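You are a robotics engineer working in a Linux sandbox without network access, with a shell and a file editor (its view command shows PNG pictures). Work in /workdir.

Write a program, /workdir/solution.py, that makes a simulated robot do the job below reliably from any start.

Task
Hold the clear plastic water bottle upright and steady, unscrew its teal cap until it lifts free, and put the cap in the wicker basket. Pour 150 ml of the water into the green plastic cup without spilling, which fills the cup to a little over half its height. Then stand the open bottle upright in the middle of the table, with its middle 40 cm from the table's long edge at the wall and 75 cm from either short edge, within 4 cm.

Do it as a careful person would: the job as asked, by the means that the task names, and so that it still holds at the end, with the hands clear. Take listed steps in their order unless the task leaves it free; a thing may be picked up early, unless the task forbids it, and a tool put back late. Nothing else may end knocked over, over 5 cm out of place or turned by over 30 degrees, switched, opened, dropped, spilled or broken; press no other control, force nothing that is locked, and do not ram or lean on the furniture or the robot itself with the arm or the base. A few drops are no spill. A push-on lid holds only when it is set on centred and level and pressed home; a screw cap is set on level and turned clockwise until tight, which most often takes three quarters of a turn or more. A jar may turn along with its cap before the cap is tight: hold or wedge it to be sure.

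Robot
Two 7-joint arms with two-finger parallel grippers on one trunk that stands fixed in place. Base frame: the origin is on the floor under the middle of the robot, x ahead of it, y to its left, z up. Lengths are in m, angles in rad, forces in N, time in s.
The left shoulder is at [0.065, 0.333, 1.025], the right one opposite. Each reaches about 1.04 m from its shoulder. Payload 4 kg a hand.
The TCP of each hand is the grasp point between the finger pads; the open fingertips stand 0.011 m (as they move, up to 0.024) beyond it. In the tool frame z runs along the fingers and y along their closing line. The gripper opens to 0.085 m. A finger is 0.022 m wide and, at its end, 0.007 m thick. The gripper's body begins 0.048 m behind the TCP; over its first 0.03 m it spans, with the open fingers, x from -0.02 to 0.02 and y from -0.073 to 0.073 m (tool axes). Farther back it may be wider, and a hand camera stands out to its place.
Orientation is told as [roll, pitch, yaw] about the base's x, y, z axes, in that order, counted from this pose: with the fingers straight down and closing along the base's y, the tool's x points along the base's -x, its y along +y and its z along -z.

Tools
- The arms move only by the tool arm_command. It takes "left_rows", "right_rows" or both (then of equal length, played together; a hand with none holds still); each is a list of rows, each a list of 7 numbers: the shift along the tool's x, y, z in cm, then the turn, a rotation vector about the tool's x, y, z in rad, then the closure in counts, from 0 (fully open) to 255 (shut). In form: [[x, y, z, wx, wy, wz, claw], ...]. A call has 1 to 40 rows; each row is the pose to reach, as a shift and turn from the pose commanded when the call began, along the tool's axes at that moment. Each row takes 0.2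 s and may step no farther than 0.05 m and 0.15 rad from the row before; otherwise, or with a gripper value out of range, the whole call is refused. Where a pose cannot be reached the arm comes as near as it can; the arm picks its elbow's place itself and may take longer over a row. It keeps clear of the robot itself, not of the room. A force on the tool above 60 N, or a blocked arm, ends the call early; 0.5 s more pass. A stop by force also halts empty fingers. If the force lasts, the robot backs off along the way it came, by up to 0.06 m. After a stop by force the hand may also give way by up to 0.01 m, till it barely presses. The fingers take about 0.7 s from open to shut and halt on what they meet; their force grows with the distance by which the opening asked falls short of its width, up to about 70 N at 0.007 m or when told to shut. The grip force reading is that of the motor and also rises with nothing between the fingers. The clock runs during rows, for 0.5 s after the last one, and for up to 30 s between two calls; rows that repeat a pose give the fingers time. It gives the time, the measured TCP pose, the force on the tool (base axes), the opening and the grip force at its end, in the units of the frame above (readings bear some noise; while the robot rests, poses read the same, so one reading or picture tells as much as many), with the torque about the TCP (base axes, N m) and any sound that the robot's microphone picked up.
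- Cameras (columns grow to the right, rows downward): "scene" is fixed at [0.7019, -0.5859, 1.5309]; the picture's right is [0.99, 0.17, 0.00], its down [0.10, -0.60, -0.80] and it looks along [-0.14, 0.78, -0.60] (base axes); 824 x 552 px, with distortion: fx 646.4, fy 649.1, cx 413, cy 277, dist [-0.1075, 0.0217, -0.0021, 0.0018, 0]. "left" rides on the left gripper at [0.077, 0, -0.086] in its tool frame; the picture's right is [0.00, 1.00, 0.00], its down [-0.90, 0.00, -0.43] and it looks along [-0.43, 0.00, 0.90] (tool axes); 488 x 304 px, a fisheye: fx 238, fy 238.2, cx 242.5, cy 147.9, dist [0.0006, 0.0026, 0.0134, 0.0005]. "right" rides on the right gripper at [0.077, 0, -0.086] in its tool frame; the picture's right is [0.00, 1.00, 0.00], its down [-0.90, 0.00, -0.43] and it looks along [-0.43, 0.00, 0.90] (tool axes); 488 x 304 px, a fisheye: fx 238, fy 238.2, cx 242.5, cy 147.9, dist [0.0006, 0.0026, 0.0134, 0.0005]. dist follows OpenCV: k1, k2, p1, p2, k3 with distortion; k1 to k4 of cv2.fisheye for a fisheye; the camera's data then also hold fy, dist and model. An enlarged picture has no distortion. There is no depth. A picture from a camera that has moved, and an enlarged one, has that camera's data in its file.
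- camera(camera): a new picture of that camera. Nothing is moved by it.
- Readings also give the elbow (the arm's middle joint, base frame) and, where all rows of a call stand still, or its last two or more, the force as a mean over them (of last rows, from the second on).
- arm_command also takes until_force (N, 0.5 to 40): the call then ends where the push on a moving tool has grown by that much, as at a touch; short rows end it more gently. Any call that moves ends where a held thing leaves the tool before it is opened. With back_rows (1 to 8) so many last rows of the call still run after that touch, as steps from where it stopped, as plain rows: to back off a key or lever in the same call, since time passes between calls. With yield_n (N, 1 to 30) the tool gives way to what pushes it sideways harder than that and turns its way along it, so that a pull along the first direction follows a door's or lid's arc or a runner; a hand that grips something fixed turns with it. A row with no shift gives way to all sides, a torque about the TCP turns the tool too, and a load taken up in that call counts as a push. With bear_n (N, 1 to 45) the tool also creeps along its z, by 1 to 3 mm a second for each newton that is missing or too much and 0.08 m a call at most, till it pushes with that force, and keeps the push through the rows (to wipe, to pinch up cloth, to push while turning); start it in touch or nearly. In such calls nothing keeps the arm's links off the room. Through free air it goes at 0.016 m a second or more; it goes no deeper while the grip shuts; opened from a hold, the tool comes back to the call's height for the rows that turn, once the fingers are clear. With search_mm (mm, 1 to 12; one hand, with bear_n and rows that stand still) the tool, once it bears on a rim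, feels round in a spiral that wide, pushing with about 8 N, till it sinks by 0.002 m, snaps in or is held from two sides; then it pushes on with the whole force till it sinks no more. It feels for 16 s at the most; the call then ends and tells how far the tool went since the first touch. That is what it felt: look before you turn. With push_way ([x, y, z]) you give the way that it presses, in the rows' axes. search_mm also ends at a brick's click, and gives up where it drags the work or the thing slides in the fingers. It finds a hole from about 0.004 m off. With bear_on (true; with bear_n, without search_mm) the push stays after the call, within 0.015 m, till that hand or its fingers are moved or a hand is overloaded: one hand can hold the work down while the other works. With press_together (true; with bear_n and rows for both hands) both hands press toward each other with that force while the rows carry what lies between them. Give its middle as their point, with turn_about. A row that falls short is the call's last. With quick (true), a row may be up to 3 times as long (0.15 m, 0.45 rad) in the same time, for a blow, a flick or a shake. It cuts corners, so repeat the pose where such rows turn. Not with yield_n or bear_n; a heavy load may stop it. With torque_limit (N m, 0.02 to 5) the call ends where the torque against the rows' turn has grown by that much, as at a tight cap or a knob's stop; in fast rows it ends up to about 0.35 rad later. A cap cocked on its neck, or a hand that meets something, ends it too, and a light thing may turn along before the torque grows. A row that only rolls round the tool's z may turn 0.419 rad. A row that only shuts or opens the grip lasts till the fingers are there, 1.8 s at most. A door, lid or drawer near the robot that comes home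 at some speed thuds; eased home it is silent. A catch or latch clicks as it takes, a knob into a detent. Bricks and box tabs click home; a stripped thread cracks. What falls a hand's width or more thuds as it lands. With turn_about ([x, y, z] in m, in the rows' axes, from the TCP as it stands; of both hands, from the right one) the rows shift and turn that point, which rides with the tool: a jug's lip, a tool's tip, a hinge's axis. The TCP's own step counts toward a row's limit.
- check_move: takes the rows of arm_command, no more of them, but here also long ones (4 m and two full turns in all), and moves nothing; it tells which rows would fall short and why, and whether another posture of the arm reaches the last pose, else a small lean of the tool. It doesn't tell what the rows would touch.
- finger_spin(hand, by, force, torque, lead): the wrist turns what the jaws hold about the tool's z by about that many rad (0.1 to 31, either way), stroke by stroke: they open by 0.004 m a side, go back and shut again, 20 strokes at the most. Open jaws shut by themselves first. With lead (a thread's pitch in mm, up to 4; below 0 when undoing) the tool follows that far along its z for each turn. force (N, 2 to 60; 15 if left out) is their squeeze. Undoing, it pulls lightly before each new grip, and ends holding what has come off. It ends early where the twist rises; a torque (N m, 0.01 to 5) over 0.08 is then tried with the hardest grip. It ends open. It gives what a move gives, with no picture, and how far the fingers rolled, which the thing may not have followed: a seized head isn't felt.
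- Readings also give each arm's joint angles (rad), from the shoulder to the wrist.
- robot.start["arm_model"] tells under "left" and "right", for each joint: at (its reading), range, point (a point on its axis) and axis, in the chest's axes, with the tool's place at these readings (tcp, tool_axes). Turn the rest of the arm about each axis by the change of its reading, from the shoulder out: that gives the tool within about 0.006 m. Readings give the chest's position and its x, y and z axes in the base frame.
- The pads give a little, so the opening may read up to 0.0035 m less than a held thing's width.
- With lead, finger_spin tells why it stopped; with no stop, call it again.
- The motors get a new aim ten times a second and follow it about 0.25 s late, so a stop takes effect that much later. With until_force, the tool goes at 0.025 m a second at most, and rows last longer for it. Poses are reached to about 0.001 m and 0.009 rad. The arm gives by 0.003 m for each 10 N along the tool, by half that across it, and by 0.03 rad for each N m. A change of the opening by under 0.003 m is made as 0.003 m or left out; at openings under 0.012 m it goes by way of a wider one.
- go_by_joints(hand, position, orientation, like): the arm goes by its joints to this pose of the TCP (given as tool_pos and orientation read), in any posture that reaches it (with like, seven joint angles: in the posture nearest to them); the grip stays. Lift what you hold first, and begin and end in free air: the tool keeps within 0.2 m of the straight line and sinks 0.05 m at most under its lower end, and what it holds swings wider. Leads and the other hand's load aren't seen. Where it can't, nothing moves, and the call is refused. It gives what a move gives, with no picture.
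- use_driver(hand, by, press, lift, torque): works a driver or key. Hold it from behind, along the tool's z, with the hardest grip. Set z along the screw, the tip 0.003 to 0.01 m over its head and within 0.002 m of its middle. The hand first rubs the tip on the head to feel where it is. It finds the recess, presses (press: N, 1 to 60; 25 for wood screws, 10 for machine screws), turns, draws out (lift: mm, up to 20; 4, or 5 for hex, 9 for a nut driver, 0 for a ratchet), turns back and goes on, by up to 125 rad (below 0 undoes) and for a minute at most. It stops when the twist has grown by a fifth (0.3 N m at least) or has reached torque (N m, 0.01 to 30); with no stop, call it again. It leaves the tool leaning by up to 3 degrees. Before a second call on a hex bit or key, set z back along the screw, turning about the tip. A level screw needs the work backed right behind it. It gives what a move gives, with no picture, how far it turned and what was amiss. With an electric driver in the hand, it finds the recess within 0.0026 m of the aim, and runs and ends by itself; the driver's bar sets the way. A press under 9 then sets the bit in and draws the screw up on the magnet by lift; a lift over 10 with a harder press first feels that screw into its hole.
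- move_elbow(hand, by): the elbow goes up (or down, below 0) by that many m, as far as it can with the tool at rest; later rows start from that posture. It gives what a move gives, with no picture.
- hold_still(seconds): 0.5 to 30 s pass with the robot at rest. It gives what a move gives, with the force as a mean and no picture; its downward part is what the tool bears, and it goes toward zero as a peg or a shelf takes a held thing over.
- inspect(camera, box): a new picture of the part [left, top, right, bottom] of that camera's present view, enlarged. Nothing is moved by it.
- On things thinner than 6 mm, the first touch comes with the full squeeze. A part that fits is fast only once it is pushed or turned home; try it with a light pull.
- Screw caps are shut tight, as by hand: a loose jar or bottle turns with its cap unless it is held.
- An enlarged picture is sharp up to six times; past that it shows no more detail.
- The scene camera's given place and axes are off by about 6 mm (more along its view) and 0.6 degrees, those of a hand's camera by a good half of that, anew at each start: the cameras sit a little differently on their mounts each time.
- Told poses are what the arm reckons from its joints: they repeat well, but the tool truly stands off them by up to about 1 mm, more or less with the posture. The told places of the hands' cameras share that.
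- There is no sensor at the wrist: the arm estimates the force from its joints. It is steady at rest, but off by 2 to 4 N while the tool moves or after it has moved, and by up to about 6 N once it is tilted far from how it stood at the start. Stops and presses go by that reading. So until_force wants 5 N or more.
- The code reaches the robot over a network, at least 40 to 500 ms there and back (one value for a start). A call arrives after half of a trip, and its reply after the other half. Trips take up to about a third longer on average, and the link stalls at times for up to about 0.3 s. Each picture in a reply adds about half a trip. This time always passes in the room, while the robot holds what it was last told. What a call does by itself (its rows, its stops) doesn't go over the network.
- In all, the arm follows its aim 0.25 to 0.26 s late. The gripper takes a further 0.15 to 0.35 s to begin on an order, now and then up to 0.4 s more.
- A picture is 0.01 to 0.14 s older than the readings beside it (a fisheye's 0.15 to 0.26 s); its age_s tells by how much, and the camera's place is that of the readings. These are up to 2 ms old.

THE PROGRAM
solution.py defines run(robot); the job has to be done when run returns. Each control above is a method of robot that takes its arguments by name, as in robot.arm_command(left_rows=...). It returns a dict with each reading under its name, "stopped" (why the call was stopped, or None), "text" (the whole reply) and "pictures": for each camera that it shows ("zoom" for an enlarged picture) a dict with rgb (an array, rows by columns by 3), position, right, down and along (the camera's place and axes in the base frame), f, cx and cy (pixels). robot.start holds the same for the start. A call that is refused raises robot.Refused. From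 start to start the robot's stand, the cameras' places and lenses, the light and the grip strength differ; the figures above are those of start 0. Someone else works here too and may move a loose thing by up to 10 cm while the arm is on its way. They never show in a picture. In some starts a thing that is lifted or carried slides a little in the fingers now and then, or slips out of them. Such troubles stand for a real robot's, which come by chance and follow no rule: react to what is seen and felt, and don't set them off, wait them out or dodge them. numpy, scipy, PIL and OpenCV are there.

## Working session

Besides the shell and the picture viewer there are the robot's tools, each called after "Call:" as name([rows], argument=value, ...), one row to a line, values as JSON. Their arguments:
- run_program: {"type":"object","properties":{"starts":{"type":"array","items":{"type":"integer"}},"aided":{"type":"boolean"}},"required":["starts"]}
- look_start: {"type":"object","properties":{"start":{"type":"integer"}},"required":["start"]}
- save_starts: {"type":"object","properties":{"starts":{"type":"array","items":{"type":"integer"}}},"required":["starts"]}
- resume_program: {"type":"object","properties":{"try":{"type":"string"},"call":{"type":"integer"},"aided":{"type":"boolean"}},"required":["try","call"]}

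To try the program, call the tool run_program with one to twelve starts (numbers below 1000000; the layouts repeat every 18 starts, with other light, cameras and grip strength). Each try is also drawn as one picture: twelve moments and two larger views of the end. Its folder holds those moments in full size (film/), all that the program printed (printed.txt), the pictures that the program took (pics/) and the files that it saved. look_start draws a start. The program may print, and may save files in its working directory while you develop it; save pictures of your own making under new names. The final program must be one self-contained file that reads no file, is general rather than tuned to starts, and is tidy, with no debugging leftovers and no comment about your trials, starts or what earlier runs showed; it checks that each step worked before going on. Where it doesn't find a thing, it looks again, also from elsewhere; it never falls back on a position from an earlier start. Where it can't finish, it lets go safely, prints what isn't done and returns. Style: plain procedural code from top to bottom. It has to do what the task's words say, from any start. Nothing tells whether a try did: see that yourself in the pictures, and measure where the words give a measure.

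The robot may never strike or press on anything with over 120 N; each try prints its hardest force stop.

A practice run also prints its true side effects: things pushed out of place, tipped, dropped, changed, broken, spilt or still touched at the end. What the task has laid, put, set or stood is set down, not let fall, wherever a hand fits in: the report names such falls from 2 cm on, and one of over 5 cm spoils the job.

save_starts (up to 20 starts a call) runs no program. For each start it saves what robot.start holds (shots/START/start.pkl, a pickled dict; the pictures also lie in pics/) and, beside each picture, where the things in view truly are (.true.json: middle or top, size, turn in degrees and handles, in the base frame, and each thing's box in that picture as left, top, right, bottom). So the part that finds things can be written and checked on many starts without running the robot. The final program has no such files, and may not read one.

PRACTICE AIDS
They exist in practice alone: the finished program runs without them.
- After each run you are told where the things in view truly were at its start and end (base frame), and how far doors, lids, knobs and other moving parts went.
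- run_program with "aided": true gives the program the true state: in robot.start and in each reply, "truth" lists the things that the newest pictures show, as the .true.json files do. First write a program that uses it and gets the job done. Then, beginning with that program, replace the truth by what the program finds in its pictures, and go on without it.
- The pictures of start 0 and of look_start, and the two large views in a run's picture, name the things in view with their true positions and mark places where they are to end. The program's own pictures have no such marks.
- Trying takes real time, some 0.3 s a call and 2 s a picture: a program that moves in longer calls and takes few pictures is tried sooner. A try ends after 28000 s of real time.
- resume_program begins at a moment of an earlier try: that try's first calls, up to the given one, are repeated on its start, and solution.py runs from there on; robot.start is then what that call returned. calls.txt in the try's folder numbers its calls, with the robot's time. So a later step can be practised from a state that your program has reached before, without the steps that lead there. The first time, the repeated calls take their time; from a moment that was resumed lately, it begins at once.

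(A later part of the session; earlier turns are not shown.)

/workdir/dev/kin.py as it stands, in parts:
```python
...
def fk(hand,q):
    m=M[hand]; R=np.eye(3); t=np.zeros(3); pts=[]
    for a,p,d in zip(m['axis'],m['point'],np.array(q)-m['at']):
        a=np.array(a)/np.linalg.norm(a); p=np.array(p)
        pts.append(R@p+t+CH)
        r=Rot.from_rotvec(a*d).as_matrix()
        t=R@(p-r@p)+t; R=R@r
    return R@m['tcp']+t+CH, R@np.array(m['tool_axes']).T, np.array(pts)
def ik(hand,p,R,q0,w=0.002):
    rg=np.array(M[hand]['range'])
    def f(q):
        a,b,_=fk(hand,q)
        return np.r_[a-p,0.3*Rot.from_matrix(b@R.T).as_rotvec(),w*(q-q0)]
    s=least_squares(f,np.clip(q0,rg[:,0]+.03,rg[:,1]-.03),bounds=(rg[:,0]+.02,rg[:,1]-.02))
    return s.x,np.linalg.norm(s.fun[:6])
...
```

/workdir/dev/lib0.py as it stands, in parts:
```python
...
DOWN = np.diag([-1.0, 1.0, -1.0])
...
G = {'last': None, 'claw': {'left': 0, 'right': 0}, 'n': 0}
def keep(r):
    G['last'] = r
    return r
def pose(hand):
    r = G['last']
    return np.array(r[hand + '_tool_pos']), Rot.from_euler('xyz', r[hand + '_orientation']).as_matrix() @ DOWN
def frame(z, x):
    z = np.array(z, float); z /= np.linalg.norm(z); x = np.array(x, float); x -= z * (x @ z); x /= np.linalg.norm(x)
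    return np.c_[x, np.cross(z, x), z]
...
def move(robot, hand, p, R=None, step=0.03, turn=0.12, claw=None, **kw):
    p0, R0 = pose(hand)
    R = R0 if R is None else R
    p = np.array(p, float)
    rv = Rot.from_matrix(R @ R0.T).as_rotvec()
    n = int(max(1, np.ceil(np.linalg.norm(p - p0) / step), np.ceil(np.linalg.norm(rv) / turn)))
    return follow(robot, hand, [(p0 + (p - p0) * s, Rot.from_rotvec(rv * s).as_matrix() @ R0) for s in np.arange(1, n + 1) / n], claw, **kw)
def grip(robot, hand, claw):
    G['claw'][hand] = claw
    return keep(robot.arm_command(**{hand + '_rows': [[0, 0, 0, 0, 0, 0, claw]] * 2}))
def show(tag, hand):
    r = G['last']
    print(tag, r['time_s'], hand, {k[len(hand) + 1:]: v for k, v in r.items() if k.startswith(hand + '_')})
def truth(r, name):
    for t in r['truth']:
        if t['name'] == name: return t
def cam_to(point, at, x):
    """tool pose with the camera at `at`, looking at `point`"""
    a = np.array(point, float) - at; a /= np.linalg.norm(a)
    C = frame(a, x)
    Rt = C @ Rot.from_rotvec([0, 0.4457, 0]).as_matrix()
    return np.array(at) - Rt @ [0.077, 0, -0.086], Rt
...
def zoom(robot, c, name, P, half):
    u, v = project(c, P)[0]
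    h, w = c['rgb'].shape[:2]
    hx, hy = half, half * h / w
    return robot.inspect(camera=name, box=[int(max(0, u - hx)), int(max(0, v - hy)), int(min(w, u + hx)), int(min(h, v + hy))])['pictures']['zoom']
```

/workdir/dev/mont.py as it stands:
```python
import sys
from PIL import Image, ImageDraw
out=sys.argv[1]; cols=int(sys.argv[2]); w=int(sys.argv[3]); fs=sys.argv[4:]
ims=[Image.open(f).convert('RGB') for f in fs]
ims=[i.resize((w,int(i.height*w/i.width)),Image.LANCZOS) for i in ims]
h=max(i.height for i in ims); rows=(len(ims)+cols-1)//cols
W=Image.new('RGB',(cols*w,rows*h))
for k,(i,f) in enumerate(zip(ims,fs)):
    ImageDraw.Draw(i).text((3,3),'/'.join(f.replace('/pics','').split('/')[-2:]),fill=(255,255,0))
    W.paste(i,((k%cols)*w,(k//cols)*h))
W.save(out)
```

```bash
cd /workdir/dev; cat > view.py <<'EOF'
from kin import *
from lib0 import cam_to
np.set_printoptions(precision=2,suppress=True,linewidth=170)
def body(hand,q):
    p,R,J=fk(hand,q); out=[]
    for a,b,r in ((J[1],J[3],.05),(J[3],J[5],.047),(J[5],p-R[:,2]*.1,.045),(p-R[:,2]*.06+R[:,1]*.055,p-R[:,2]*.06-R[:,1]*.055,.025),(p+R[:,1]*.045,p-R[:,1]*.045,.025),(p+R@[.077,0,-.086],p+R@[.06,0,-.17],.03)):
        for s in np.linspace(0,1,12): out.append([*(a+(b-a)*s),r])
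    return np.array(out)
def gap(a,b):
    return (np.linalg.norm(a[:,None,:3]-b[None,:,:3],axis=2)-a[:,None,3]-b[None,:,3]).min()
if __name__=='__main__':
  UP=np.array([0,0,1.])
  for C in (np.array([.67,-.08,.79]),np.array([.67,-.13,.79]),np.array([.74,-.2,.79])):
   for yawd,sg in ((25,1),(10,-1)):
    yaw=np.radians(yawd); d=np.array([np.cos(yaw),np.sin(yaw),0]); side=sg*np.cross(d,UP)
    qr,e=ik('right',C+UP*.125-side*.14,frame(d,side),np.array([.7,1.1,-.2,1.9,-.4,-1.5,-1.4*sg])); br=body('right',qr)
    print(C,yawd,sg,qr,round(e,4))
    for az in (30,60,90,120,150,180,210):
     for el in (55,):
      a=np.radians(az); e_=np.radians(el); T=C+UP*.06
      at=T+.26*np.array([np.cos(a)*np.cos(e_),np.sin(a)*np.cos(e_),np.sin(e_)])
      best=None
      for xd in range(0,360,30):
        x=np.array([np.cos(np.radians(xd)),np.sin(np.radians(xd)),0])
        p,R=cam_to(T,at,x)
        q,e=ik('left',p,R,np.array([.6,.8,.3,1,-.3,1.3,2.]))
        if e<1e-3:
            g=gap(body('left',q),br)
            if best is None or g>best[0]: best=(round(g,3),xd,p,R[:,2],q)
      print('   ',az,el,best)
EOF
time python3 view.py
```

```text
[ 0.67 -0.08  0.79] 25 1 [ 0.63  1.07 -0.14  2.08 -0.26 -1.61 -1.46] 0.0
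    30 55 None
    60 55 (np.float64(0.033), 330, array([0.68, 0.01, 0.97]), array([ 0.11, -0.66, -0.74]), array([ 0.33,  0.82,  0.3 ,  1.13, -1.03,  1.18,  0.64]))
    90 55 (np.float64(-0.006), 60, array([ 0.65, -0.02,  0.99]), array([ 0.25, -0.23, -0.94]), array([ 0.93,  0.87,  1.06,  1.09,  2.19, -1.28,  2.09]))
    120 55 (np.float64(0.02), 150, array([ 0.65, -0.02,  0.99]), array([-0.1 , -0.32, -0.94]), array([ 0.22,  1.12, -0.96,  0.42,  0.52,  1.66,  3.03]))
    150 55 (np.float64(0.023), 150, array([ 0.62, -0.05,  0.99]), array([ 0.14, -0.08, -0.99]), array([ 0.57,  0.84, -0.08,  0.77,  0.07,  1.37,  3.03]))
    180 55 (np.float64(0.031), 180, array([ 0.61, -0.08,  0.99]), array([ 0.16,  0.  , -0.99]), array([ 0.76,  0.91,  0.26,  0.62, -0.11,  1.49,  2.53]))
    210 55 (np.float64(0.005), 240, array([ 0.61, -0.1 ,  0.99]), array([ 0.32, -0.1 , -0.94]), array([ 0.93,  0.77,  0.47,  1.01, -0.23,  1.09,  1.52]))
[ 0.67 -0.08  0.79] 10 -1 [ 0.32  1.07  0.19  2.19 -0.05 -1.67  1.4 ] 0.0
    30 55 None
    60 55 (np.float64(0.145), 270, array([0.71, 0.02, 0.96]), array([-0.19, -0.82, -0.54]), array([ 0.06,  1.23, -0.08,  0.48, -0.92,  1.61,  1.36]))
    90 55 (np.float64(0.155), 240, array([0.69, 0.03, 0.96]), array([-0.25, -0.81, -0.54]), array([ 0.04,  1.23, -0.14,  0.48, -0.84,  1.65,  2.19]))
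    120 55 (np.float64(0.134), 240, array([0.65, 0.02, 0.96]), array([-0.  , -0.77, -0.63]), array([ 0.1 ,  0.84, -0.05,  1.21, -0.94,  1.17,  2.61]))
    150 55 (np.float64(0.103), 240, array([ 0.61, -0.01,  0.97]), array([ 0.23, -0.63, -0.74]), array([ 0.3 ,  0.6 ,  0.01,  1.55, -0.94,  0.74,  2.59]))
    180 55 (np.float64(0.069), 240, array([ 0.6 , -0.05,  0.98]), array([ 0.37, -0.39, -0.84]), array([ 0.7 ,  0.54,  0.24,  1.51, -0.5 ,  0.6 ,  1.95]))
    210 55 (np.float64(0.04), 240, array([ 0.61, -0.1 ,  0.99]), array([ 0.32, -0.1 , -0.94]), array([ 0.93,  0.77,  0.47,  1.01, -0.23,  1.09,  1.52]))
[ 0.67 -0.13  0.79] 25 1 [ 0.55  1.07 -0.09  2.18 -0.16 -1.7  -1.51] 0.0
    30 55 None
    60 55 (np.float64(0.033), 330, array([ 0.68, -0.04,  0.97]), array([ 0.11, -0.66, -0.74]), array([ 0.4 ,  0.85,  0.29,  1.07, -1.02,  1.13,  0.55]))
    90 55 (np.float64(-0.006), 60, array([ 0.65, -0.07,  0.99]), array([ 0.25, -0.23, -0.94]), array([ 0.97,  0.95,  1.13,  0.95,  2.12, -1.34,  1.99]))
    120 55 (np.float64(-0.002), 180, array([ 0.66, -0.05,  0.98]), array([-0.15, -0.51, -0.84]), array([ 0.32,  1.07, -0.03,  0.45, -0.54,  1.59,  2.83]))
    150 55 (np.float64(0.023), 150, array([ 0.62, -0.1 ,  0.99]), array([ 0.14, -0.08, -0.99]), array([ 0.7 ,  0.95,  0.13,  0.55, -0.08,  1.49,  3.03]))
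    180 55 (np.float64(0.031), 180, array([ 0.61, -0.13,  0.99]), array([ 0.16, -0.  , -0.99]), array([ 0.78,  1.1 ,  0.34,  0.21, -0.2 ,  1.71,  2.46]))
    210 55 (np.float64(0.005), 240, array([ 0.61, -0.15,  0.99]), array([ 0.32, -0.1 , -0.94]), array([ 0.95,  0.86,  0.46,  0.81, -0.24,  1.2 ,  1.44]))
[ 0.67 -0.13  0.79] 10 -1 [ 0.22  1.08  0.26  2.2   0.08 -1.72  1.36] 0.0
    30 55 None
    60 55 (np.float64(0.145), 270, array([ 0.71, -0.03,  0.96]), array([-0.19, -0.82, -0.54]), array([ 0.13,  1.26, -0.1 ,  0.41, -0.91,  1.57,  1.28]))
    90 55 (np.float64(0.155), 240, array([ 0.69, -0.02,  0.96]), array([-0.25, -0.81, -0.54]), array([ 0.12,  1.26, -0.16,  0.41, -0.85,  1.62,  2.12]))
    120 55 (np.float64(0.134), 240, array([ 0.65, -0.03,  0.96]), array([-0.  , -0.77, -0.63]), array([ 0.17,  0.86, -0.07,  1.17, -0.94,  1.11,  2.54]))
    150 55 (np.float64(0.103), 240, array([ 0.61, -0.06,  0.97]), array([ 0.23, -0.63, -0.74]), array([ 0.37,  0.63, -0.02,  1.48, -0.88,  0.68,  2.46]))
    180 55 (np.float64(0.069), 240, array([ 0.6 , -0.1 ,  0.98]), array([ 0.37, -0.39, -0.84]), array([ 0.8 ,  0.61,  0.28,  1.41, -0.46,  0.63,  1.83]))
    210 55 (np.float64(0.04), 240, array([ 0.61, -0.15,  0.99]), array([ 0.32, -0.1 , -0.94]), array([ 0.95,  0.86,  0.46,  0.81, -0.24,  1.2 ,  1.44]))
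[ 0.74 -0.2   0.79] 25 1 [ 0.36  1.06  0.01  2.09  0.08 -1.59 -1.58] 0.0
    30 55 None
    60 55 (np.float64(0.033), 330, array([ 0.75, -0.11,  0.97]), array([ 0.11, -0.66, -0.74]), array([ 0.37,  1.15,  0.15,  0.4 , -0.81,  1.27,  0.17]))
    90 55 (np.float64(-0.009), 330, array([ 0.71, -0.1 ,  0.96]), array([ 0.39, -0.67, -0.63]), array([ 0.52,  0.81,  0.22,  1.29, -1.27,  0.65,  0.81]))
    120 55 (np.float64(-0.025), 30, array([ 0.67, -0.14,  0.97]), array([ 0.63, -0.23, -0.74]), array([ 1.27,  0.97,  1.12,  1.27, -1.  ,  0.67, -0.79]))
    150 55 (np.float64(-0.017), 210, array([ 0.69, -0.14,  0.98]), array([ 0.12, -0.52, -0.84]), array([ 0.49,  0.99,  0.07,  0.62, -0.52,  1.19,  2.31]))
    180 55 (np.float64(-0.005), 240, array([ 0.67, -0.17,  0.98]), array([ 0.37, -0.39, -0.84]), array([ 0.78,  0.85,  0.31,  0.94, -0.44,  0.85,  1.7 ]))
    210 55 (np.float64(-0.004), 270, array([ 0.66, -0.21,  0.98]), array([ 0.51, -0.15, -0.84]), array([ 1.01,  1.01,  0.62,  0.66, -0.29,  1.04,  0.91]))
[ 0.74 -0.2   0.79] 10 -1 [ 0.07  1.09  0.32  1.97  0.24 -1.54  1.27] 0.0
    30 55 None
    60 55 (np.float64(0.119), 330, array([ 0.75, -0.11,  0.97]), array([ 0.11, -0.66, -0.74]), array([ 0.37,  1.15,  0.15,  0.4 , -0.81,  1.27,  0.17]))
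    90 55 (np.float64(0.14), 270, array([ 0.74, -0.09,  0.95]), array([-0.  , -0.87, -0.49]), array([ 0.18,  1.2 , -0.12,  0.62, -0.99,  1.23,  1.66]))
    120 55 (np.float64(0.134), 240, array([ 0.72, -0.1 ,  0.96]), array([-0.  , -0.77, -0.63]), array([ 0.26,  1.11, -0.1 ,  0.64, -0.81,  1.22,  2.24]))
    150 55 (np.float64(0.103), 240, array([ 0.68, -0.13,  0.97]), array([ 0.23, -0.63, -0.74]), array([ 0.45,  0.84,  0.01,  1.07, -0.73,  0.8 ,  2.2 ]))
    180 55 (np.float64(0.069), 240, array([ 0.67, -0.17,  0.98]), array([ 0.37, -0.39, -0.84]), array([ 0.78,  0.85,  0.31,  0.94, -0.44,  0.85,  1.7 ]))
    210 55 (np.float64(0.032), 270, array([ 0.66, -0.21,  0.98]), array([ 0.51, -0.15, -0.84]), array([ 1.01,  1.01,  0.62,  0.66, -0.29,  1.04,  0.91]))
real	0m23.540s
user	0m23.403s
sys	0m0.176s
```

```bash
cd /workdir/dev; cat > e4.py <<'EOF'
def run(robot):
    keep(robot.hold_still(seconds=0.5))
    G['claw'] = {'left': 255, 'right': 72}
    C = np.array([0.67, -0.08, 0.79]); K = np.array([0.65, 0.40, 0.79])
    robot.camera(camera='left')
    move(robot, 'left', K + UP * 0.06, DOWN); show('in basket', 'left')
    r = move(robot, 'left', K + UP * 0.015, DOWN, step=0.003, until_force=6); show('touch', 'left'); print(r['stopped'])
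    grip(robot, 'left', 110); robot.camera(camera='left')
    move(robot, 'left', K + UP * 0.22, DOWN); r = robot.camera(camera='left'); print(truth(r, 'bottle cap'))
    grip(robot, 'left', 0)
    yaw = np.radians(10); d = np.array([np.cos(yaw), np.sin(yaw), 0]); side = -np.cross(d, UP)
    Rp = frame(d, UP)
    p, R = pose('right')
    move(robot, 'right', p + UP * 0.01, step=0.005)
    move(robot, 'right', [0.565, 0.02, 0.90], Rp, step=0.015)
    P = C - side * 0.143 + UP * 0.135
    move(robot, 'right', [0.565, P[1], 0.90], Rp, step=0.015)
    move(robot, 'right', P, Rp, step=0.015); show('pour place', 'right')
    a, e = np.radians(120), np.radians(55); T = C + UP * 0.06
    at = T + 0.26 * np.array([np.cos(a) * np.cos(e), np.sin(a) * np.cos(e), np.sin(e)])
    p, R = cam_to(T, at, [np.cos(a), np.sin(a), 1])
    print(p, R)
    move(robot, 'left', [0.62, 0.2, 1.05], R); show('via', 'left')
    move(robot, 'left', p, R); show('view', 'left')
    c = robot.camera(camera='left')['pictures']['left']
    zoom(robot, c, 'left', T + UP * 0.02, 75)
    robot.camera(camera='scene')
    def tilt(deg, turn):
        return move(robot, 'right', P, Rot.from_rotvec(-d * np.radians(deg)).as_matrix() @ Rp, turn=turn)
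    tilt(70, 0.06)
    keep(robot.hold_still(seconds=2)); show('70', 'right')
    c = robot.camera(camera='left')['pictures']['left']
    zoom(robot, c, 'left', T + UP * 0.02, 75)
    r = robot.camera(camera='scene'); print(truth(r, 'water bottle'))
EOF
cat lib0.py e4.py > ../solution.py
```

```text
(no output)
```

Call:
resume_program(try="006_start0", call=23, aided=true)

```text
start 0: the program ran to its end; ended at 87 s after 23 calls; force stops 0; side effects: water bottle is still touched; picture: runs/007_start0/film.png
truly, at the start (base frame, m): water bottle middle [0.67, 0.12, 0.906], turned -90.0 degrees; plastic cup middle [0.67, -0.08, 0.84], turned -90.0 degrees; wooden table top [0.85, 0.15, 0.79], turned -90.0 degrees; bottle cap middle [0.67, 0.12, 1.018], turned -90.0 degrees
truly, at the end (base frame, m): water bottle middle [0.691, -0.209, 0.929], turned -116.0 degrees; plastic cup middle [0.67, -0.08, 0.84], turned -90.0 degrees; wooden table top [0.85, 0.15, 0.79], turned -90.0 degrees; wet wipe middle [0.701, -0.395, 0.826], its own corners [[0.641, -0.368, 0.816], [0.762, -0.383, 0.816], [0.766, -0.347, 0.827], [0.654, -0.357, 0.831]], 47% lying open; wet wipes pack middle [0.697, -0.408, 0.812], turned -7.0 degrees; wipes lid middle [0.689, -0.471, 0.845], turned to 163.2 degrees (shut 0.0, open 172.0); bottle cap middle [1.106, -0.059, 0.975], turned -102.0 degrees; lotion bottle middle [1.106, -0.059, 0.884], turned -102.0 degrees
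truly, parts that move: flip lid turns from 0 (shut) to 150 (open) degrees: -0 at the start, -0 to -0 on the way, -0 at the end; wipes lid turns from 0 (shut) to 172 (open) degrees: 163.2 at the start, 163.2 to 163.2 on the way, 163.2 at the end
ft_force': [-2.5, -1.9, 2.3], 'moment': [0.48, -0.58, -0.04], 'gripper_width': 0.0323, 'gripper_force': 69.6, 'joint angles': [0.401, 1.152, 1.318, 1.232, -1.093, 1.492, -2.388], 'elbow': [0.42, 0.188, 1.1901]}
STOPPED stopped in row 12 (left hand): the force on the tool changed by as much as was asked; the commanded pose now lies on the row's line, as far along as the tool got
touch 54.8 left {'tool_pos': [0.6497, 0.4005, 0.822], 'orientation': [-0.002, 0.002, 0.002], 'ft_force': [-3.2, -3.3, 2.9], 'moment': [0.46, -0.67, 0.01], 'gripper_width': 0.0323, 'gripper_force': 69.6, 'joint angles': [0.4, 1.183, 1.286, 1.258, -1.112, 1.442, -2.372], 'elbow': [0.425, 0.1871, 1.1779]}
stopped in row 12 (left hand): the force on the tool changed by as much as was asked; the commanded pose now lies on the row's line, as far along as the tool got
{'name': 'bottle cap', 'centre': [0.649, 0.4, 0.806], 'size': [0.033, 0.033, 0.016], 'yaw': -89.0, 'tilt': 0, 'foot_top_z': [0.798, 0.814]}
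pour place 71.3 right {'tool_pos': [0.695, -0.2205, 0.9254], 'orientation': [2.571, 1.57, -0.4], 'ft_force': [0.1, 1.7, -4.7], 'moment': [0.34, -0.02, -0.57], 'gripper_width': 0.0624, 'gripper_force': 12.2, 'joint angles': [0.66, 1.175, 0.667, 2.208, -0.159, -1.609, -0.62], 'elbow': [0.3721, -0.0972, 1.184]}
[ 0.6405 -0.0289  0.9908] [[-0.4932  0.866   0.0822]
 [ 0.8542  0.5    -0.1424]
 [-0.1644  0.     -0.9864]]
via 74.0 left {'tool_pos': [0.6199, 0.1999, 1.0495], 'orientation': [0.005, -0.161, -1.049], 'ft_force': [0.4, -1.0, 2.0], 'moment': [0.04, 0.11, -0.18], 'gripper_width': 0.0851, 'gripper_force': 0.1, 'joint angles': [0.696, 0.777, 1.25, 1.105, -0.892, 1.656, -1.78], 'elbow': [0.296, 0.146, 1.321]}
view 77.1 left {'tool_pos': [0.6394, -0.0288, 0.9912], 'orientation': [-0.004, -0.166, -1.046], 'ft_force': [-0.9, -3.6, 3.0], 'moment': [0.62, -0.11, 0.12], 'gripper_width': 0.0851, 'gripper_force': 0.2, 'joint angles': [0.827, 1.007, 1.161, 0.717, -1.037, 1.648, -2.281], 'elbow': [0.3099, 0.0721, 1.2439]}
70 85.6 right {'tool_pos': [0.6952, -0.2206, 0.925], 'orientation': [1.571, 0.354, -1.394], 'ft_force': [0.5, 2.2, -4.9], 'mean force': [0.52, 2.23, -4.92], 'moment': [0.64, 0.01, -0.63], 'gripper_width': 0.0624, 'gripper_force': 12.7, 'joint angles': [0.916, 1.456, 1.093, 2.217, -0.237, -1.504, 0.096], 'elbow': [0.3221, -0.0028, 1.067]}
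{'name': 'water bottle', 'centre': [0.691, -0.209, 0.929], 'size': [0.068, 0.068, 0.233], 'yaw': -116.0, 'tilt': 70, 'foot_top_z': [0.85, 1.009]}
```

```bash
cd /workdir/runs/007_start0/pics; ls *.png; python3 /workdir/dev/mont.py /tmp/a.png 3 600 $(ls *.png | tail -9)
```

```text
034_left.png
039_left.png
041_left.png
052_left.png
053_zoom.png
054_scene.png
058_left.png
059_zoom.png
060_scene.png
```

View /tmp/a.png

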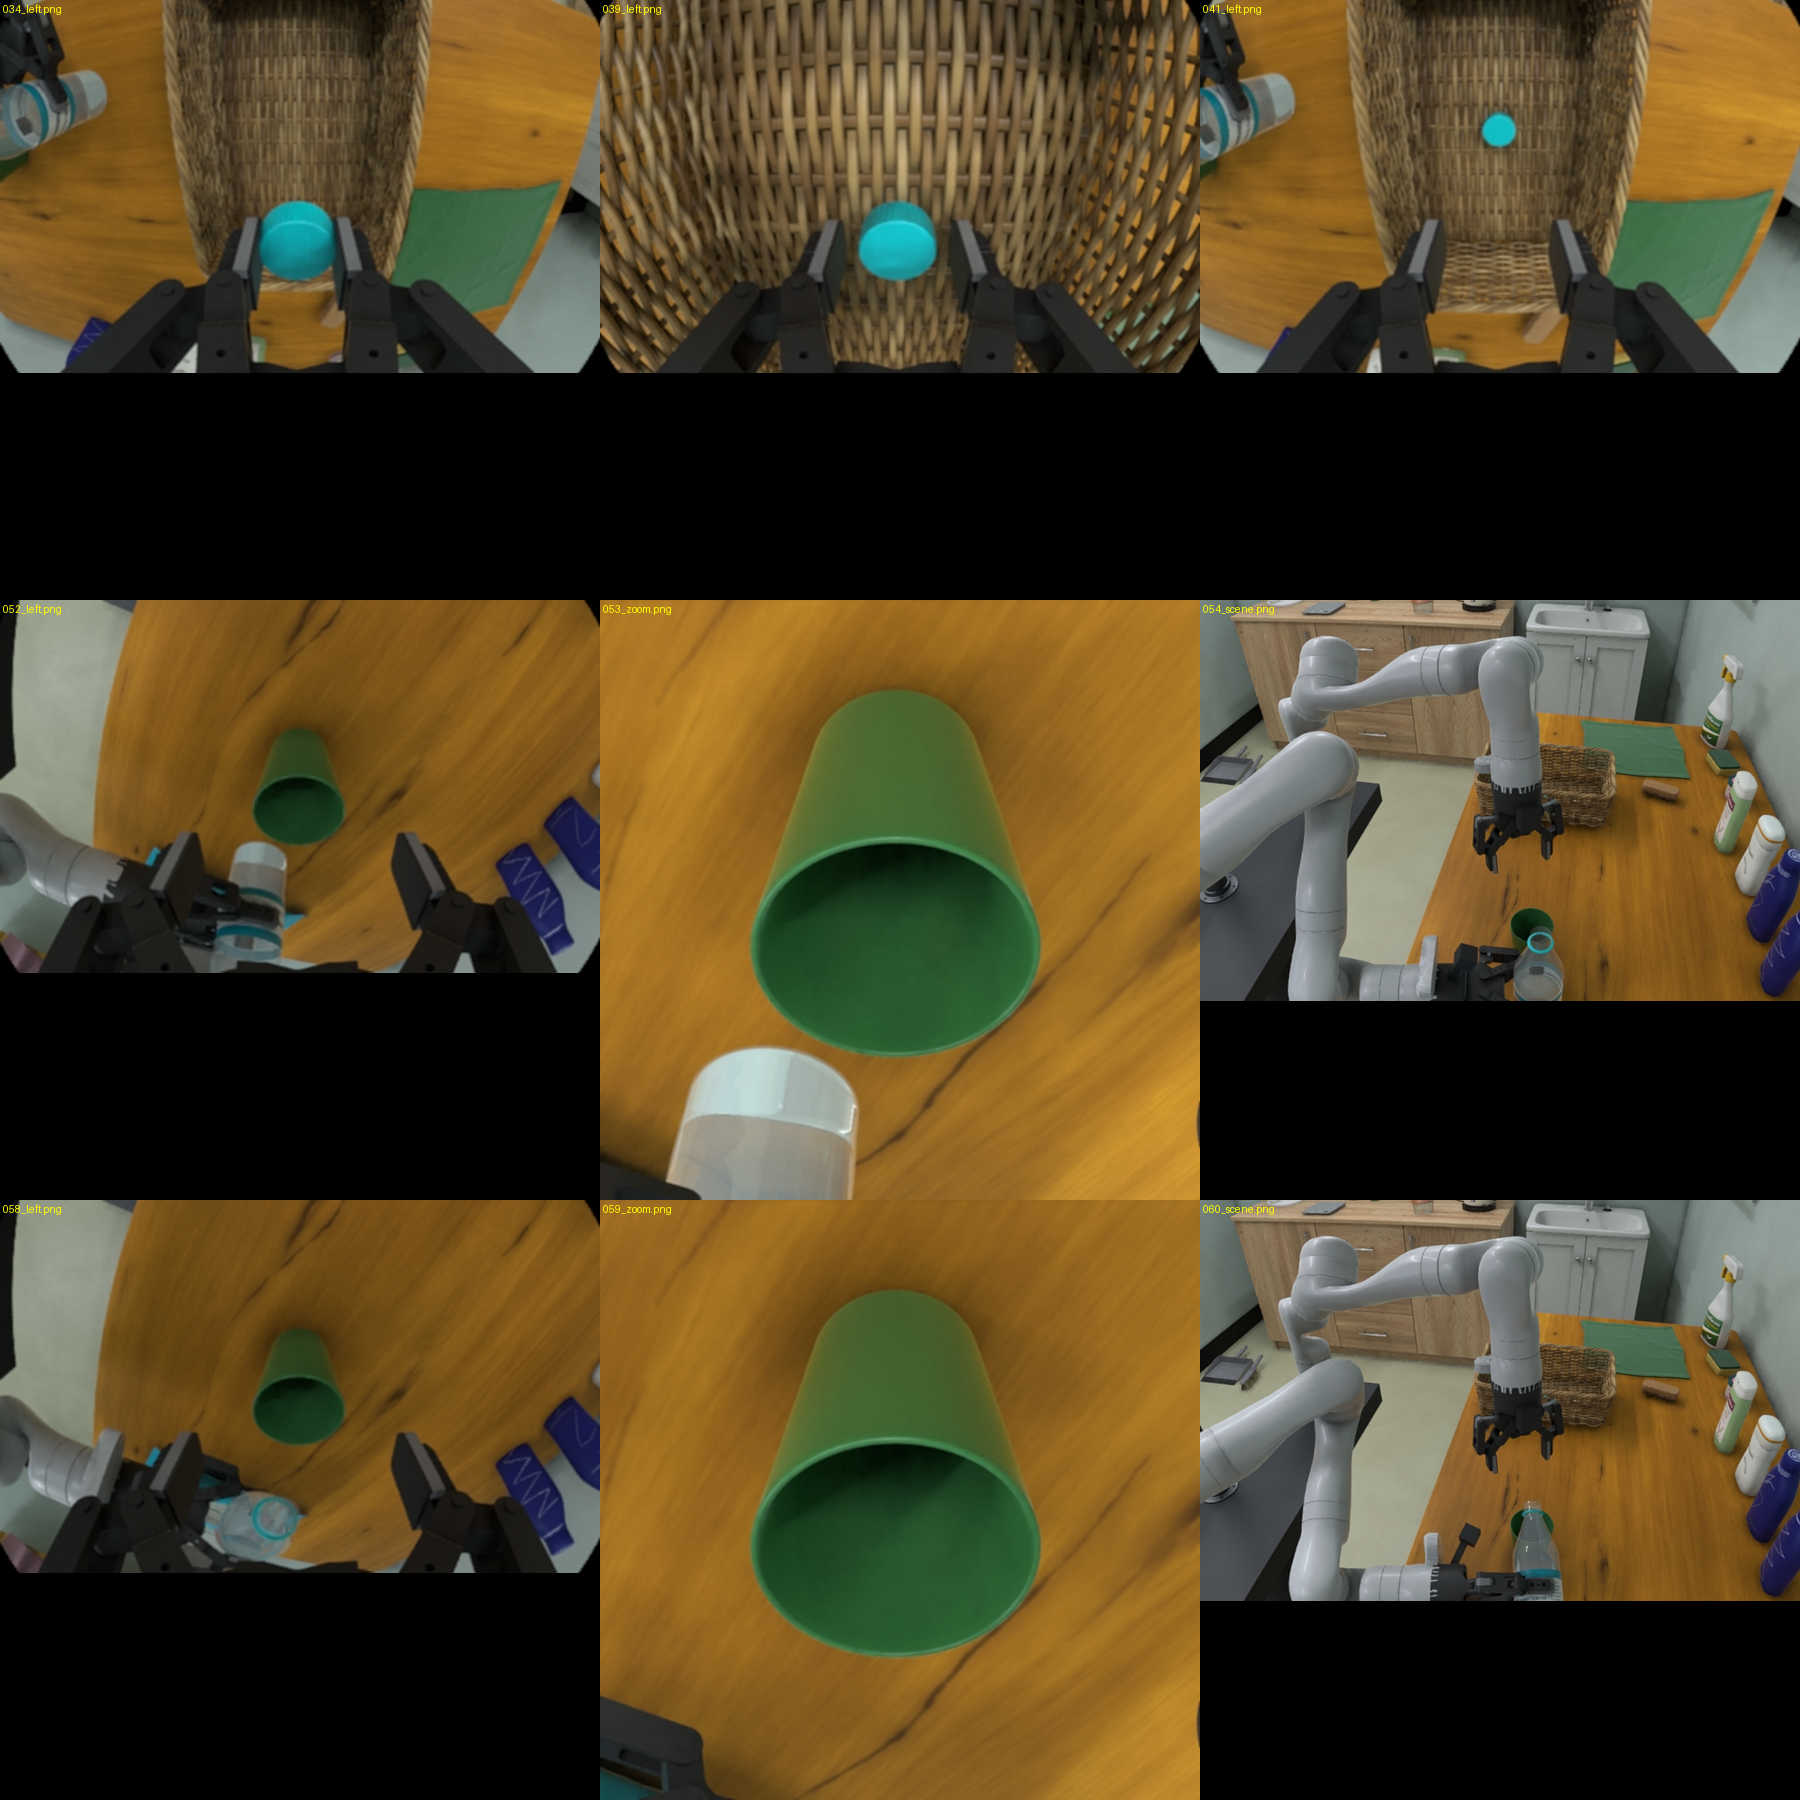

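```bash
cd /workdir/dev; cat > e5.py <<'EOF'
def run(robot):
    keep(robot.hold_still(seconds=0.5))
    G['claw'] = {'left': 0, 'right': 72}
    C = np.array([0.67, -0.08, 0.79]); T = C + UP * 0.06
    yaw = np.radians(10); d = np.array([np.cos(yaw), np.sin(yaw), 0]); side = -np.cross(d, UP)
    Rp = frame(d, UP)
    P = C - side * 0.143 + UP * 0.135
    p, R = pose('left')
    a = np.array([np.cos(np.radians(120)) * np.cos(np.radians(55)), np.sin(np.radians(120)) * np.cos(np.radians(55)), np.sin(np.radians(55))])
    move(robot, 'left', p + 0.05 * a, R)
    c = robot.camera(camera='left')['pictures']['left']
    def tilt(deg, turn):
        return move(robot, 'right', P, Rot.from_rotvec(-d * np.radians(deg)).as_matrix() @ Rp, turn=turn)
    def now():
        return np.degrees(np.arccos(pose('right')[1][2, 0]))
    for deg in [74, 77, 79, 80, 81, 82, 83, 84, 85, 86, 87, 88, 89]:
        r = tilt(deg, 0.02)
        out = [r['right_ft_force'][2]]
        for k in range(4):
            r = keep(robot.hold_still(seconds=1.0)); out.append(r['right_mean force'][2])
        print(deg, round(now(), 2), r['time_s'], out, r['right_mean force'], r['right_moment'], r['right_joint angles'], [l for l in r['text'].split('\n') if l.startswith('heard')])
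        zoom(robot, c, 'left', T + UP * 0.04, 75)
    tilt(70, 0.05)
    keep(robot.hold_still(seconds=2)); show('70', 'right')
    zoom(robot, c, 'left', T + UP * 0.04, 75)
    r = robot.camera(camera='scene'); print(truth(r, 'water bottle'), truth(r, 'plastic cup'))
EOF
cat lib0.py e5.py > ../solution.py
```

```text
(no output)
```

Call:
resume_program(try="007_start0", call=46, aided=true)

```text
start 0: the program ran to its end; ended at 200 s after 85 calls; force stops 0; side effects: water bottle is still touched; picture: runs/008_start0/film.png
truly, at the start (base frame, m): water bottle middle [0.67, 0.12, 0.906], turned -90.0 degrees; plastic cup middle [0.67, -0.08, 0.84], turned -90.0 degrees; wooden table top [0.85, 0.15, 0.79], turned -90.0 degrees; bottle cap middle [0.67, 0.12, 1.018], turned -90.0 degrees
truly, at the end (base frame, m): water bottle middle [0.691, -0.212, 0.929], turned -117.0 degrees; plastic cup middle [0.67, -0.08, 0.84], turned -90.0 degrees; wooden table top [0.85, 0.15, 0.79], turned -90.0 degrees; wet wipe middle [0.701, -0.395, 0.826], its own corners [[0.641, -0.368, 0.816], [0.762, -0.383, 0.816], [0.766, -0.347, 0.827], [0.654, -0.357, 0.831]], 47% lying open; wet wipes pack middle [0.697, -0.408, 0.812], turned -7.0 degrees; wipes lid middle [0.689, -0.471, 0.845], turned to 163.2 degrees (shut 0.0, open 172.0); bottle cap middle [1.106, -0.059, 0.975], turned -102.0 degrees; lotion bottle middle [1.106, -0.059, 0.884], turned -102.0 degrees
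truly, parts that move: flip lid turns from 0 (shut) to 150 (open) degrees: -0 at the start, -0 to -0 on the way, -0 at the end; wipes lid turns from 0 (shut) to 172 (open) degrees: 163.2 at the start, 163.2 to 163.2 on the way, 163.2 at the end
74 73.79 96.6 [-4.1, -4.96, -4.97, -4.99, -4.99] [0.53, 3.01, -4.99] [0.61, -0.05, -0.84] [0.929, 1.475, 1.121, 2.22, -0.234, -1.494, 0.133] []
77 76.99 105.0 [-5.4, -5.36, -5.34, -5.35, -5.36] [0.83, 3.33, -5.36] [0.51, -0.11, -0.94] [0.942, 1.494, 1.133, 2.218, -0.253, -1.478, 0.169] []
79 79.23 113.3 [-5.0, -5.04, -5.04, -5.04, -5.05] [0.88, 2.06, -5.05] [0.42, -0.09, -0.78] [0.941, 1.508, 1.147, 2.217, -0.248, -1.489, 0.187] []
80 79.8 121.3 [-5.2, -4.8, -4.78, -4.79, -4.78] [0.72, 2.14, -4.78] [0.47, -0.08, -0.76] [0.949, 1.51, 1.148, 2.22, -0.251, -1.478, 0.195] []
81 80.89 129.6 [-5.9, -5.94, -5.93, -5.94, -5.95] [0.68, 1.99, -5.95] [0.46, -0.21, -0.73] [0.951, 1.51, 1.159, 2.218, -0.239, -1.47, 0.206] []
82 81.98 137.8 [-4.4, -3.82, -3.83, -3.83, -3.83] [-0.11, 3.12, -3.83] [0.46, 0.03, -0.82] [0.955, 1.518, 1.162, 2.22, -0.25, -1.471, 0.216] []
83 83.12 145.8 [-5.2, -5.2, -5.2, -5.2, -5.2] [-1.02, 3.08, -5.2] [0.52, -0.22, -0.84] [0.953, 1.525, 1.169, 2.22, -0.248, -1.48, 0.225] []
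84 84.21 153.9 [-5.4, -5.49, -5.49, -5.49, -5.51] [-0.1, 2.78, -5.51] [0.55, -0.2, -0.84] [0.958, 1.531, 1.173, 2.218, -0.251, -1.466, 0.239] []
85 84.79 161.9 [-5.8, -5.1, -5.1, -5.1, -5.1] [-0.42, 3.33, -5.1] [0.53, -0.18, -0.91] [0.956, 1.534, 1.178, 2.218, -0.248, -1.475, 0.243] []
86 85.99 170.1 [-4.6, -3.89, -3.87, -3.86, -3.85] [0.22, 2.72, -3.85] [0.52, 0.04, -0.76] [0.967, 1.553, 1.199, 2.22, -0.25, -1.466, 0.236] []
87 87.19 178.2 [-5.8, -5.83, -5.74, -5.68, -5.65] [0.16, 2.69, -5.65] [0.56, -0.25, -0.76] [0.976, 1.562, 1.199, 2.217, -0.265, -1.449, 0.253] []
88 88.11 186.2 [-4.5, -4.35, -4.27, -4.22, -4.18] [0.36, 3.27, -4.18] [0.4, -0.09, -0.89] [0.974, 1.564, 1.211, 2.218, -0.248, -1.457, 0.258] []
89 88.8 194.2 [-3.8, -3.79, -3.72, -3.66, -3.67] [0.29, 2.4, -3.67] [0.4, 0.04, -0.78] [0.97, 1.573, 1.213, 2.218, -0.258, -1.461, 0.265] []
70 199.4 right {'tool_pos': [0.6948, -0.221, 0.9253], 'orientation': [1.569, 0.346, -1.396], 'ft_force': [0.7, 3.0, -3.2], 'mean force': [0.74, 2.99, -3.19], 'moment': [0.52, 0.0, -0.79], 'gripper_width': 0.0624, 'gripper_force': 12.6, 'joint angles': [0.923, 1.461, 1.101, 2.218, -0.239, -1.496, 0.094], 'elbow': [0.32, -0.0009, 1.0648]}
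{'name': 'water bottle', 'centre': [0.691, -0.212, 0.929], 'size': [0.068, 0.068, 0.233], 'yaw': -117.0, 'tilt': 70, 'foot_top_z': [0.85, 1.007]} {'name': 'plastic cup', 'centre': [0.67, -0.08, 0.84], 'size': [0.074, 0.072, 0.1], 'yaw': -90.0, 'tilt': 0, 'foot_top_z': [0.79, 0.89]}
```

```bash
cd /workdir/runs/008_start0/pics; python3 /workdir/dev/mont.py /tmp/a.png 4 480 $(ls *zoom.png | tail -8)
```

```text
(no output)
```

View /tmp/a.png

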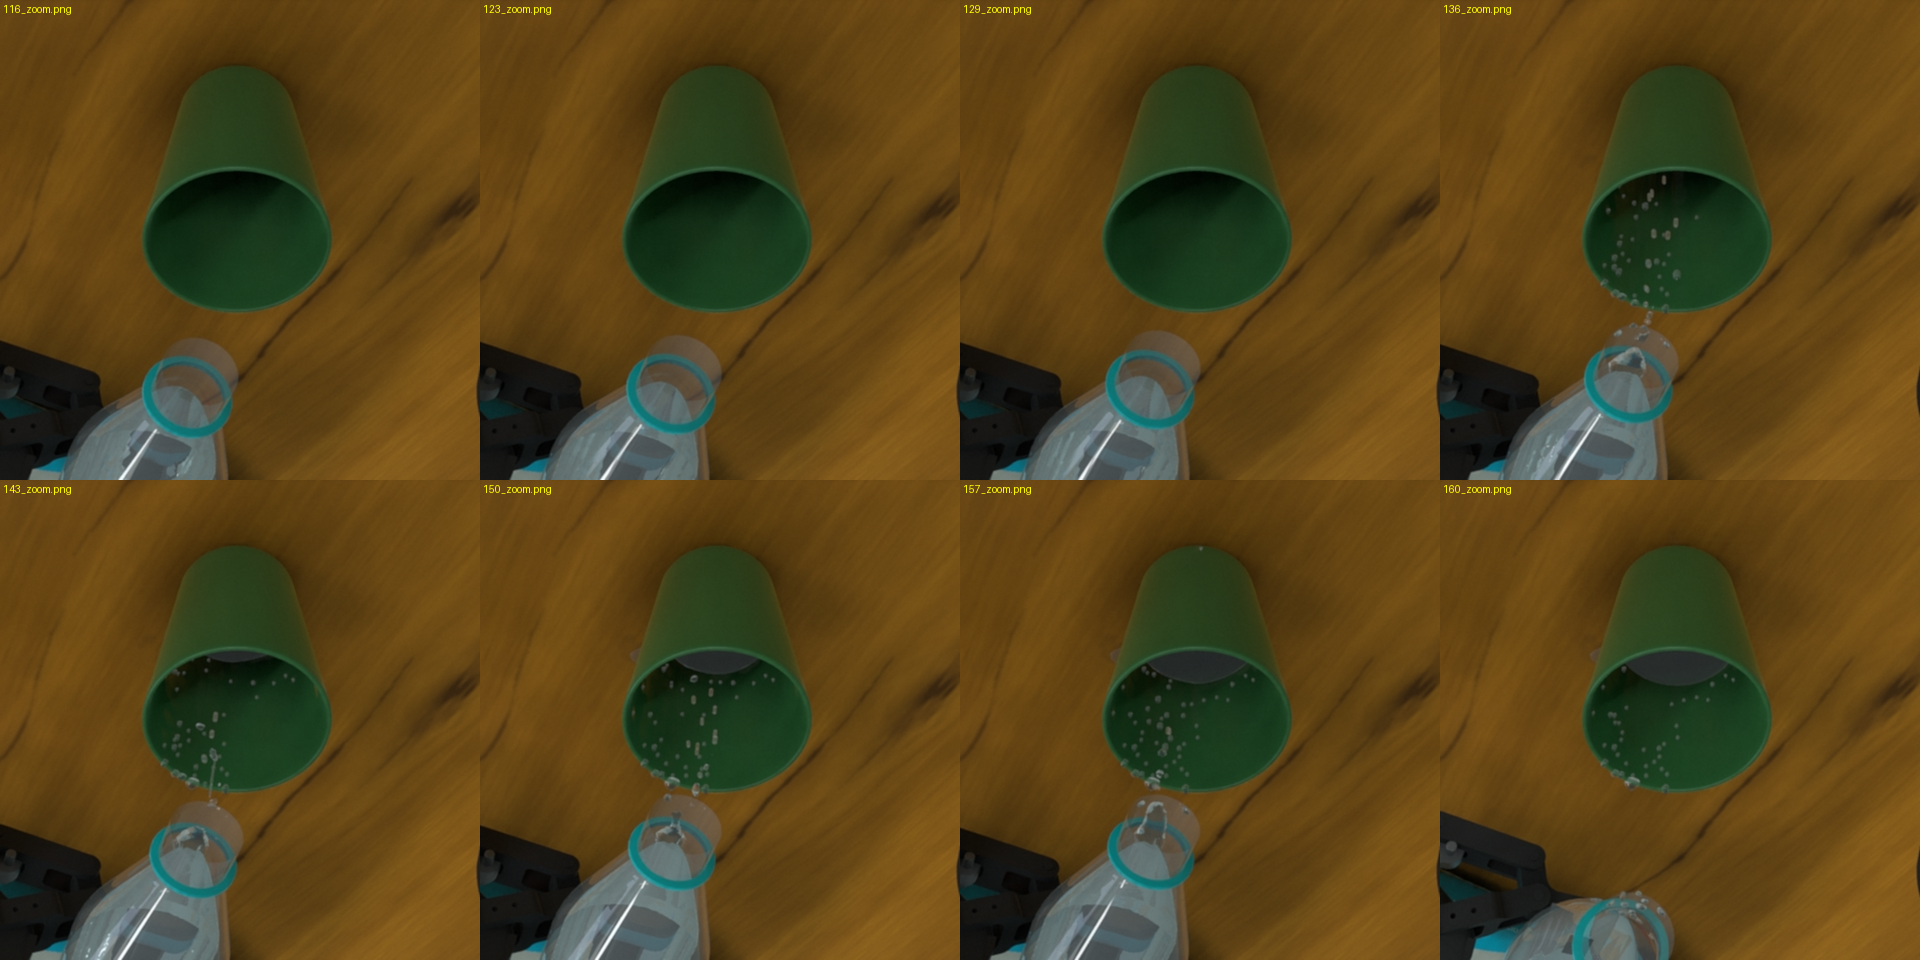

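```bash
cd /workdir/runs/008_start0/pics; python3 -c "
import cv2,numpy as np
a=[cv2.resize(cv2.convertScaleAbs(cv2.imread(f)[130:488,100:380],alpha=2),None,fx=2.2,fy=2.2,interpolation=cv2.INTER_CUBIC) for f in ('143_zoom.png','157_zoom.png','160_zoom.png')]
cv2.imwrite('/tmp/a.png',np.hstack(a))
"; cat 160_zoom.json
```

```text
{"position": [0.5799, 0.0734, 1.1044], "right": [0.8671, 0.4981, -0.0013], "down": [0.4083, -0.7094, 0.5746], "along": [0.2853, -0.4988, -0.8184], "f": 728.8, "cx": 238.6, "cy": 182.3, "age_s": 0.194}
```

View /tmp/a.png

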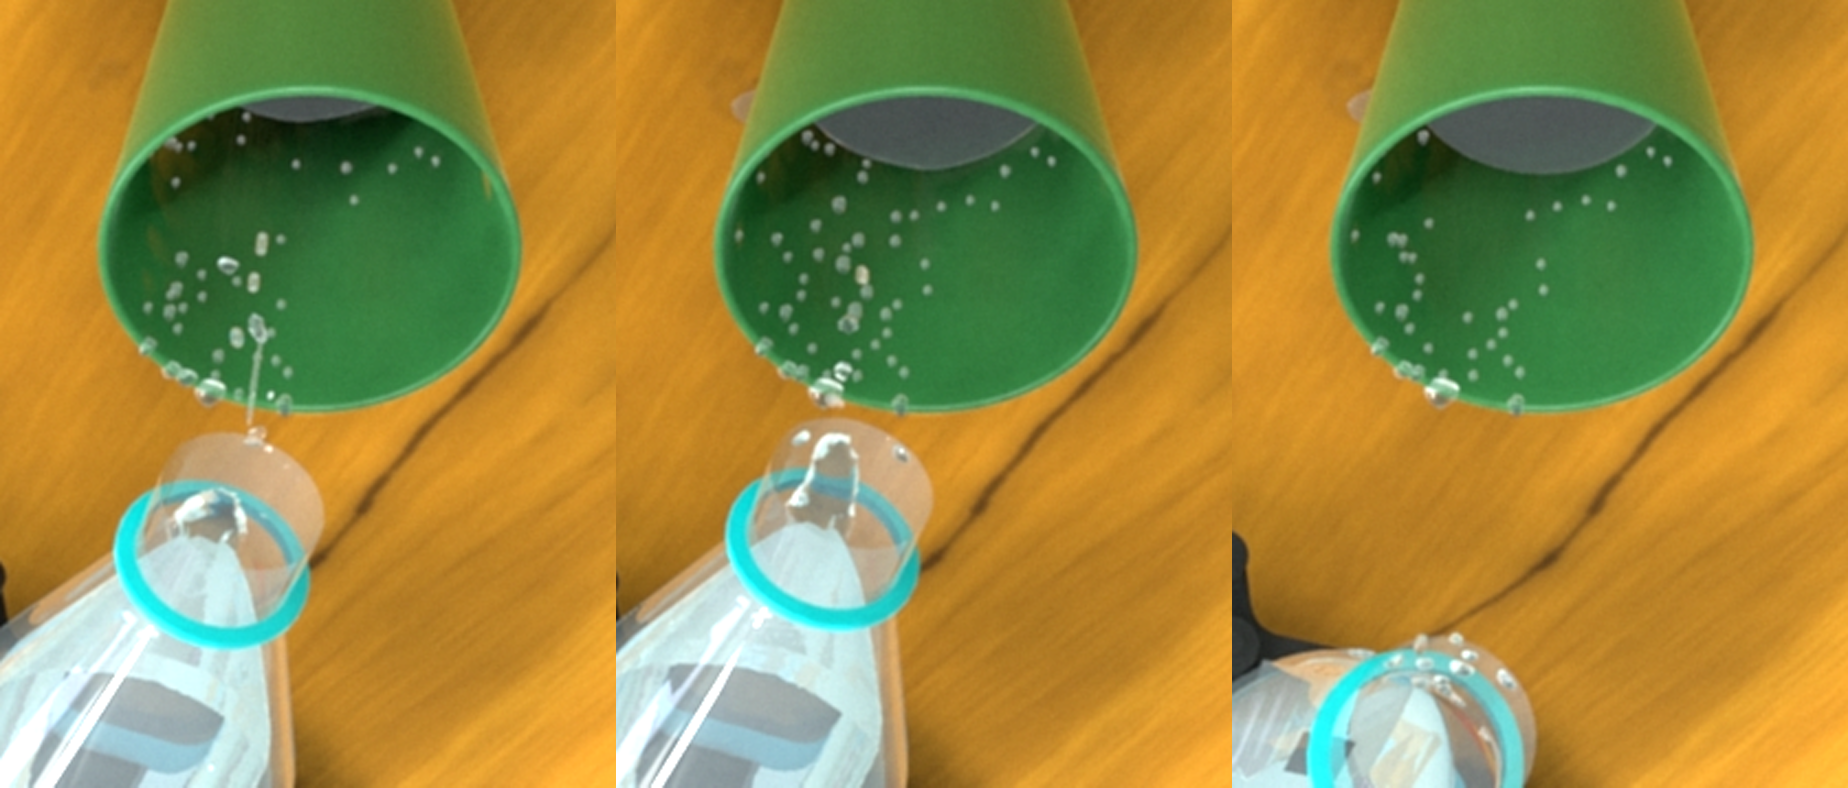

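```bash
cd /workdir/dev; cat > e6.py <<'EOF'
def run(robot):
    keep(robot.hold_still(seconds=0.5))
    G['claw'] = {'left': 0, 'right': 72}
    C = np.array([0.67, -0.08, 0.79]); T = C + UP * 0.07
    yaw = np.radians(10); d = np.array([np.cos(yaw), np.sin(yaw), 0]); side = -np.cross(d, UP)
    Rp = frame(d, UP)
    def view(az, el, dist):
        a, e = np.radians(az), np.radians(el)
        at = T + dist * np.array([np.cos(a) * np.cos(e), np.sin(a) * np.cos(e), np.sin(e)])
        p, R = cam_to(T, at, [np.cos(a), np.sin(a), 0] if el > 45 else [np.cos(a), np.sin(a), 0.01])
        move(robot, 'left', p, R); print(az, el, pose('left')[0] - p)
        c = robot.camera(camera='left')['pictures']['left']
        zoom(robot, c, 'left', T, 75)
        return c
    def tilt(deg, turn, lip=0.010, over=0.014):
        R = Rot.from_rotvec(-d * np.radians(deg)).as_matrix() @ Rp
        L = C + side * lip + UP * (0.1 + over)
        return move(robot, 'right', L - R @ [0.133, 0, 0.002] + 0.014 * (UP * np.sin(np.radians(deg)) - side * np.cos(np.radians(deg))), R, turn=turn, step=0.01)
    move(robot, 'left', pose('left')[0] + [0, 0.05, 0.05])
    move(robot, 'right', pose('right')[0] - side * 0.05)
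    view(120, 88, 0.30)
    view(120, 70, 0.30)
    c = view(120, 62, 0.31)
    tilt(70, 0.03, over=0.04)
    tilt(84, 0.03)
    zoom(robot, c, 'left', T + UP * 0.02, 60)
    r = robot.camera(camera='scene'); zoom(robot, r['pictures']['scene'], 'scene', T + UP * 0.03, 100)
    r = tilt(91, 0.03)
    print(r['time_s'], r['right_ft_force'], np.degrees(np.arccos(pose('right')[1][2, 0])))
    for k in range(22):
        r = keep(robot.hold_still(seconds=0.5 if k < 14 else 2)); print(r['time_s'], r['right_mean force'])
        zoom(robot, c, 'left', T + UP * 0.02, 60)
    tilt(80, 0.04, over=0.02)
    tilt(70, 0.03, over=0.04)
    move(robot, 'right', pose('right')[0] - side * 0.05)
    zoom(robot, c, 'left', T + UP * 0.02, 60)
    view(120, 88, 0.30)
    view(120, 70, 0.30)
    view(120, 50, 0.30)
    view(170, 60, 0.30)
    view(100, 60, 0.30)
EOF
cat lib0.py e6.py > ../solution.py
```

```text
(no output)
```

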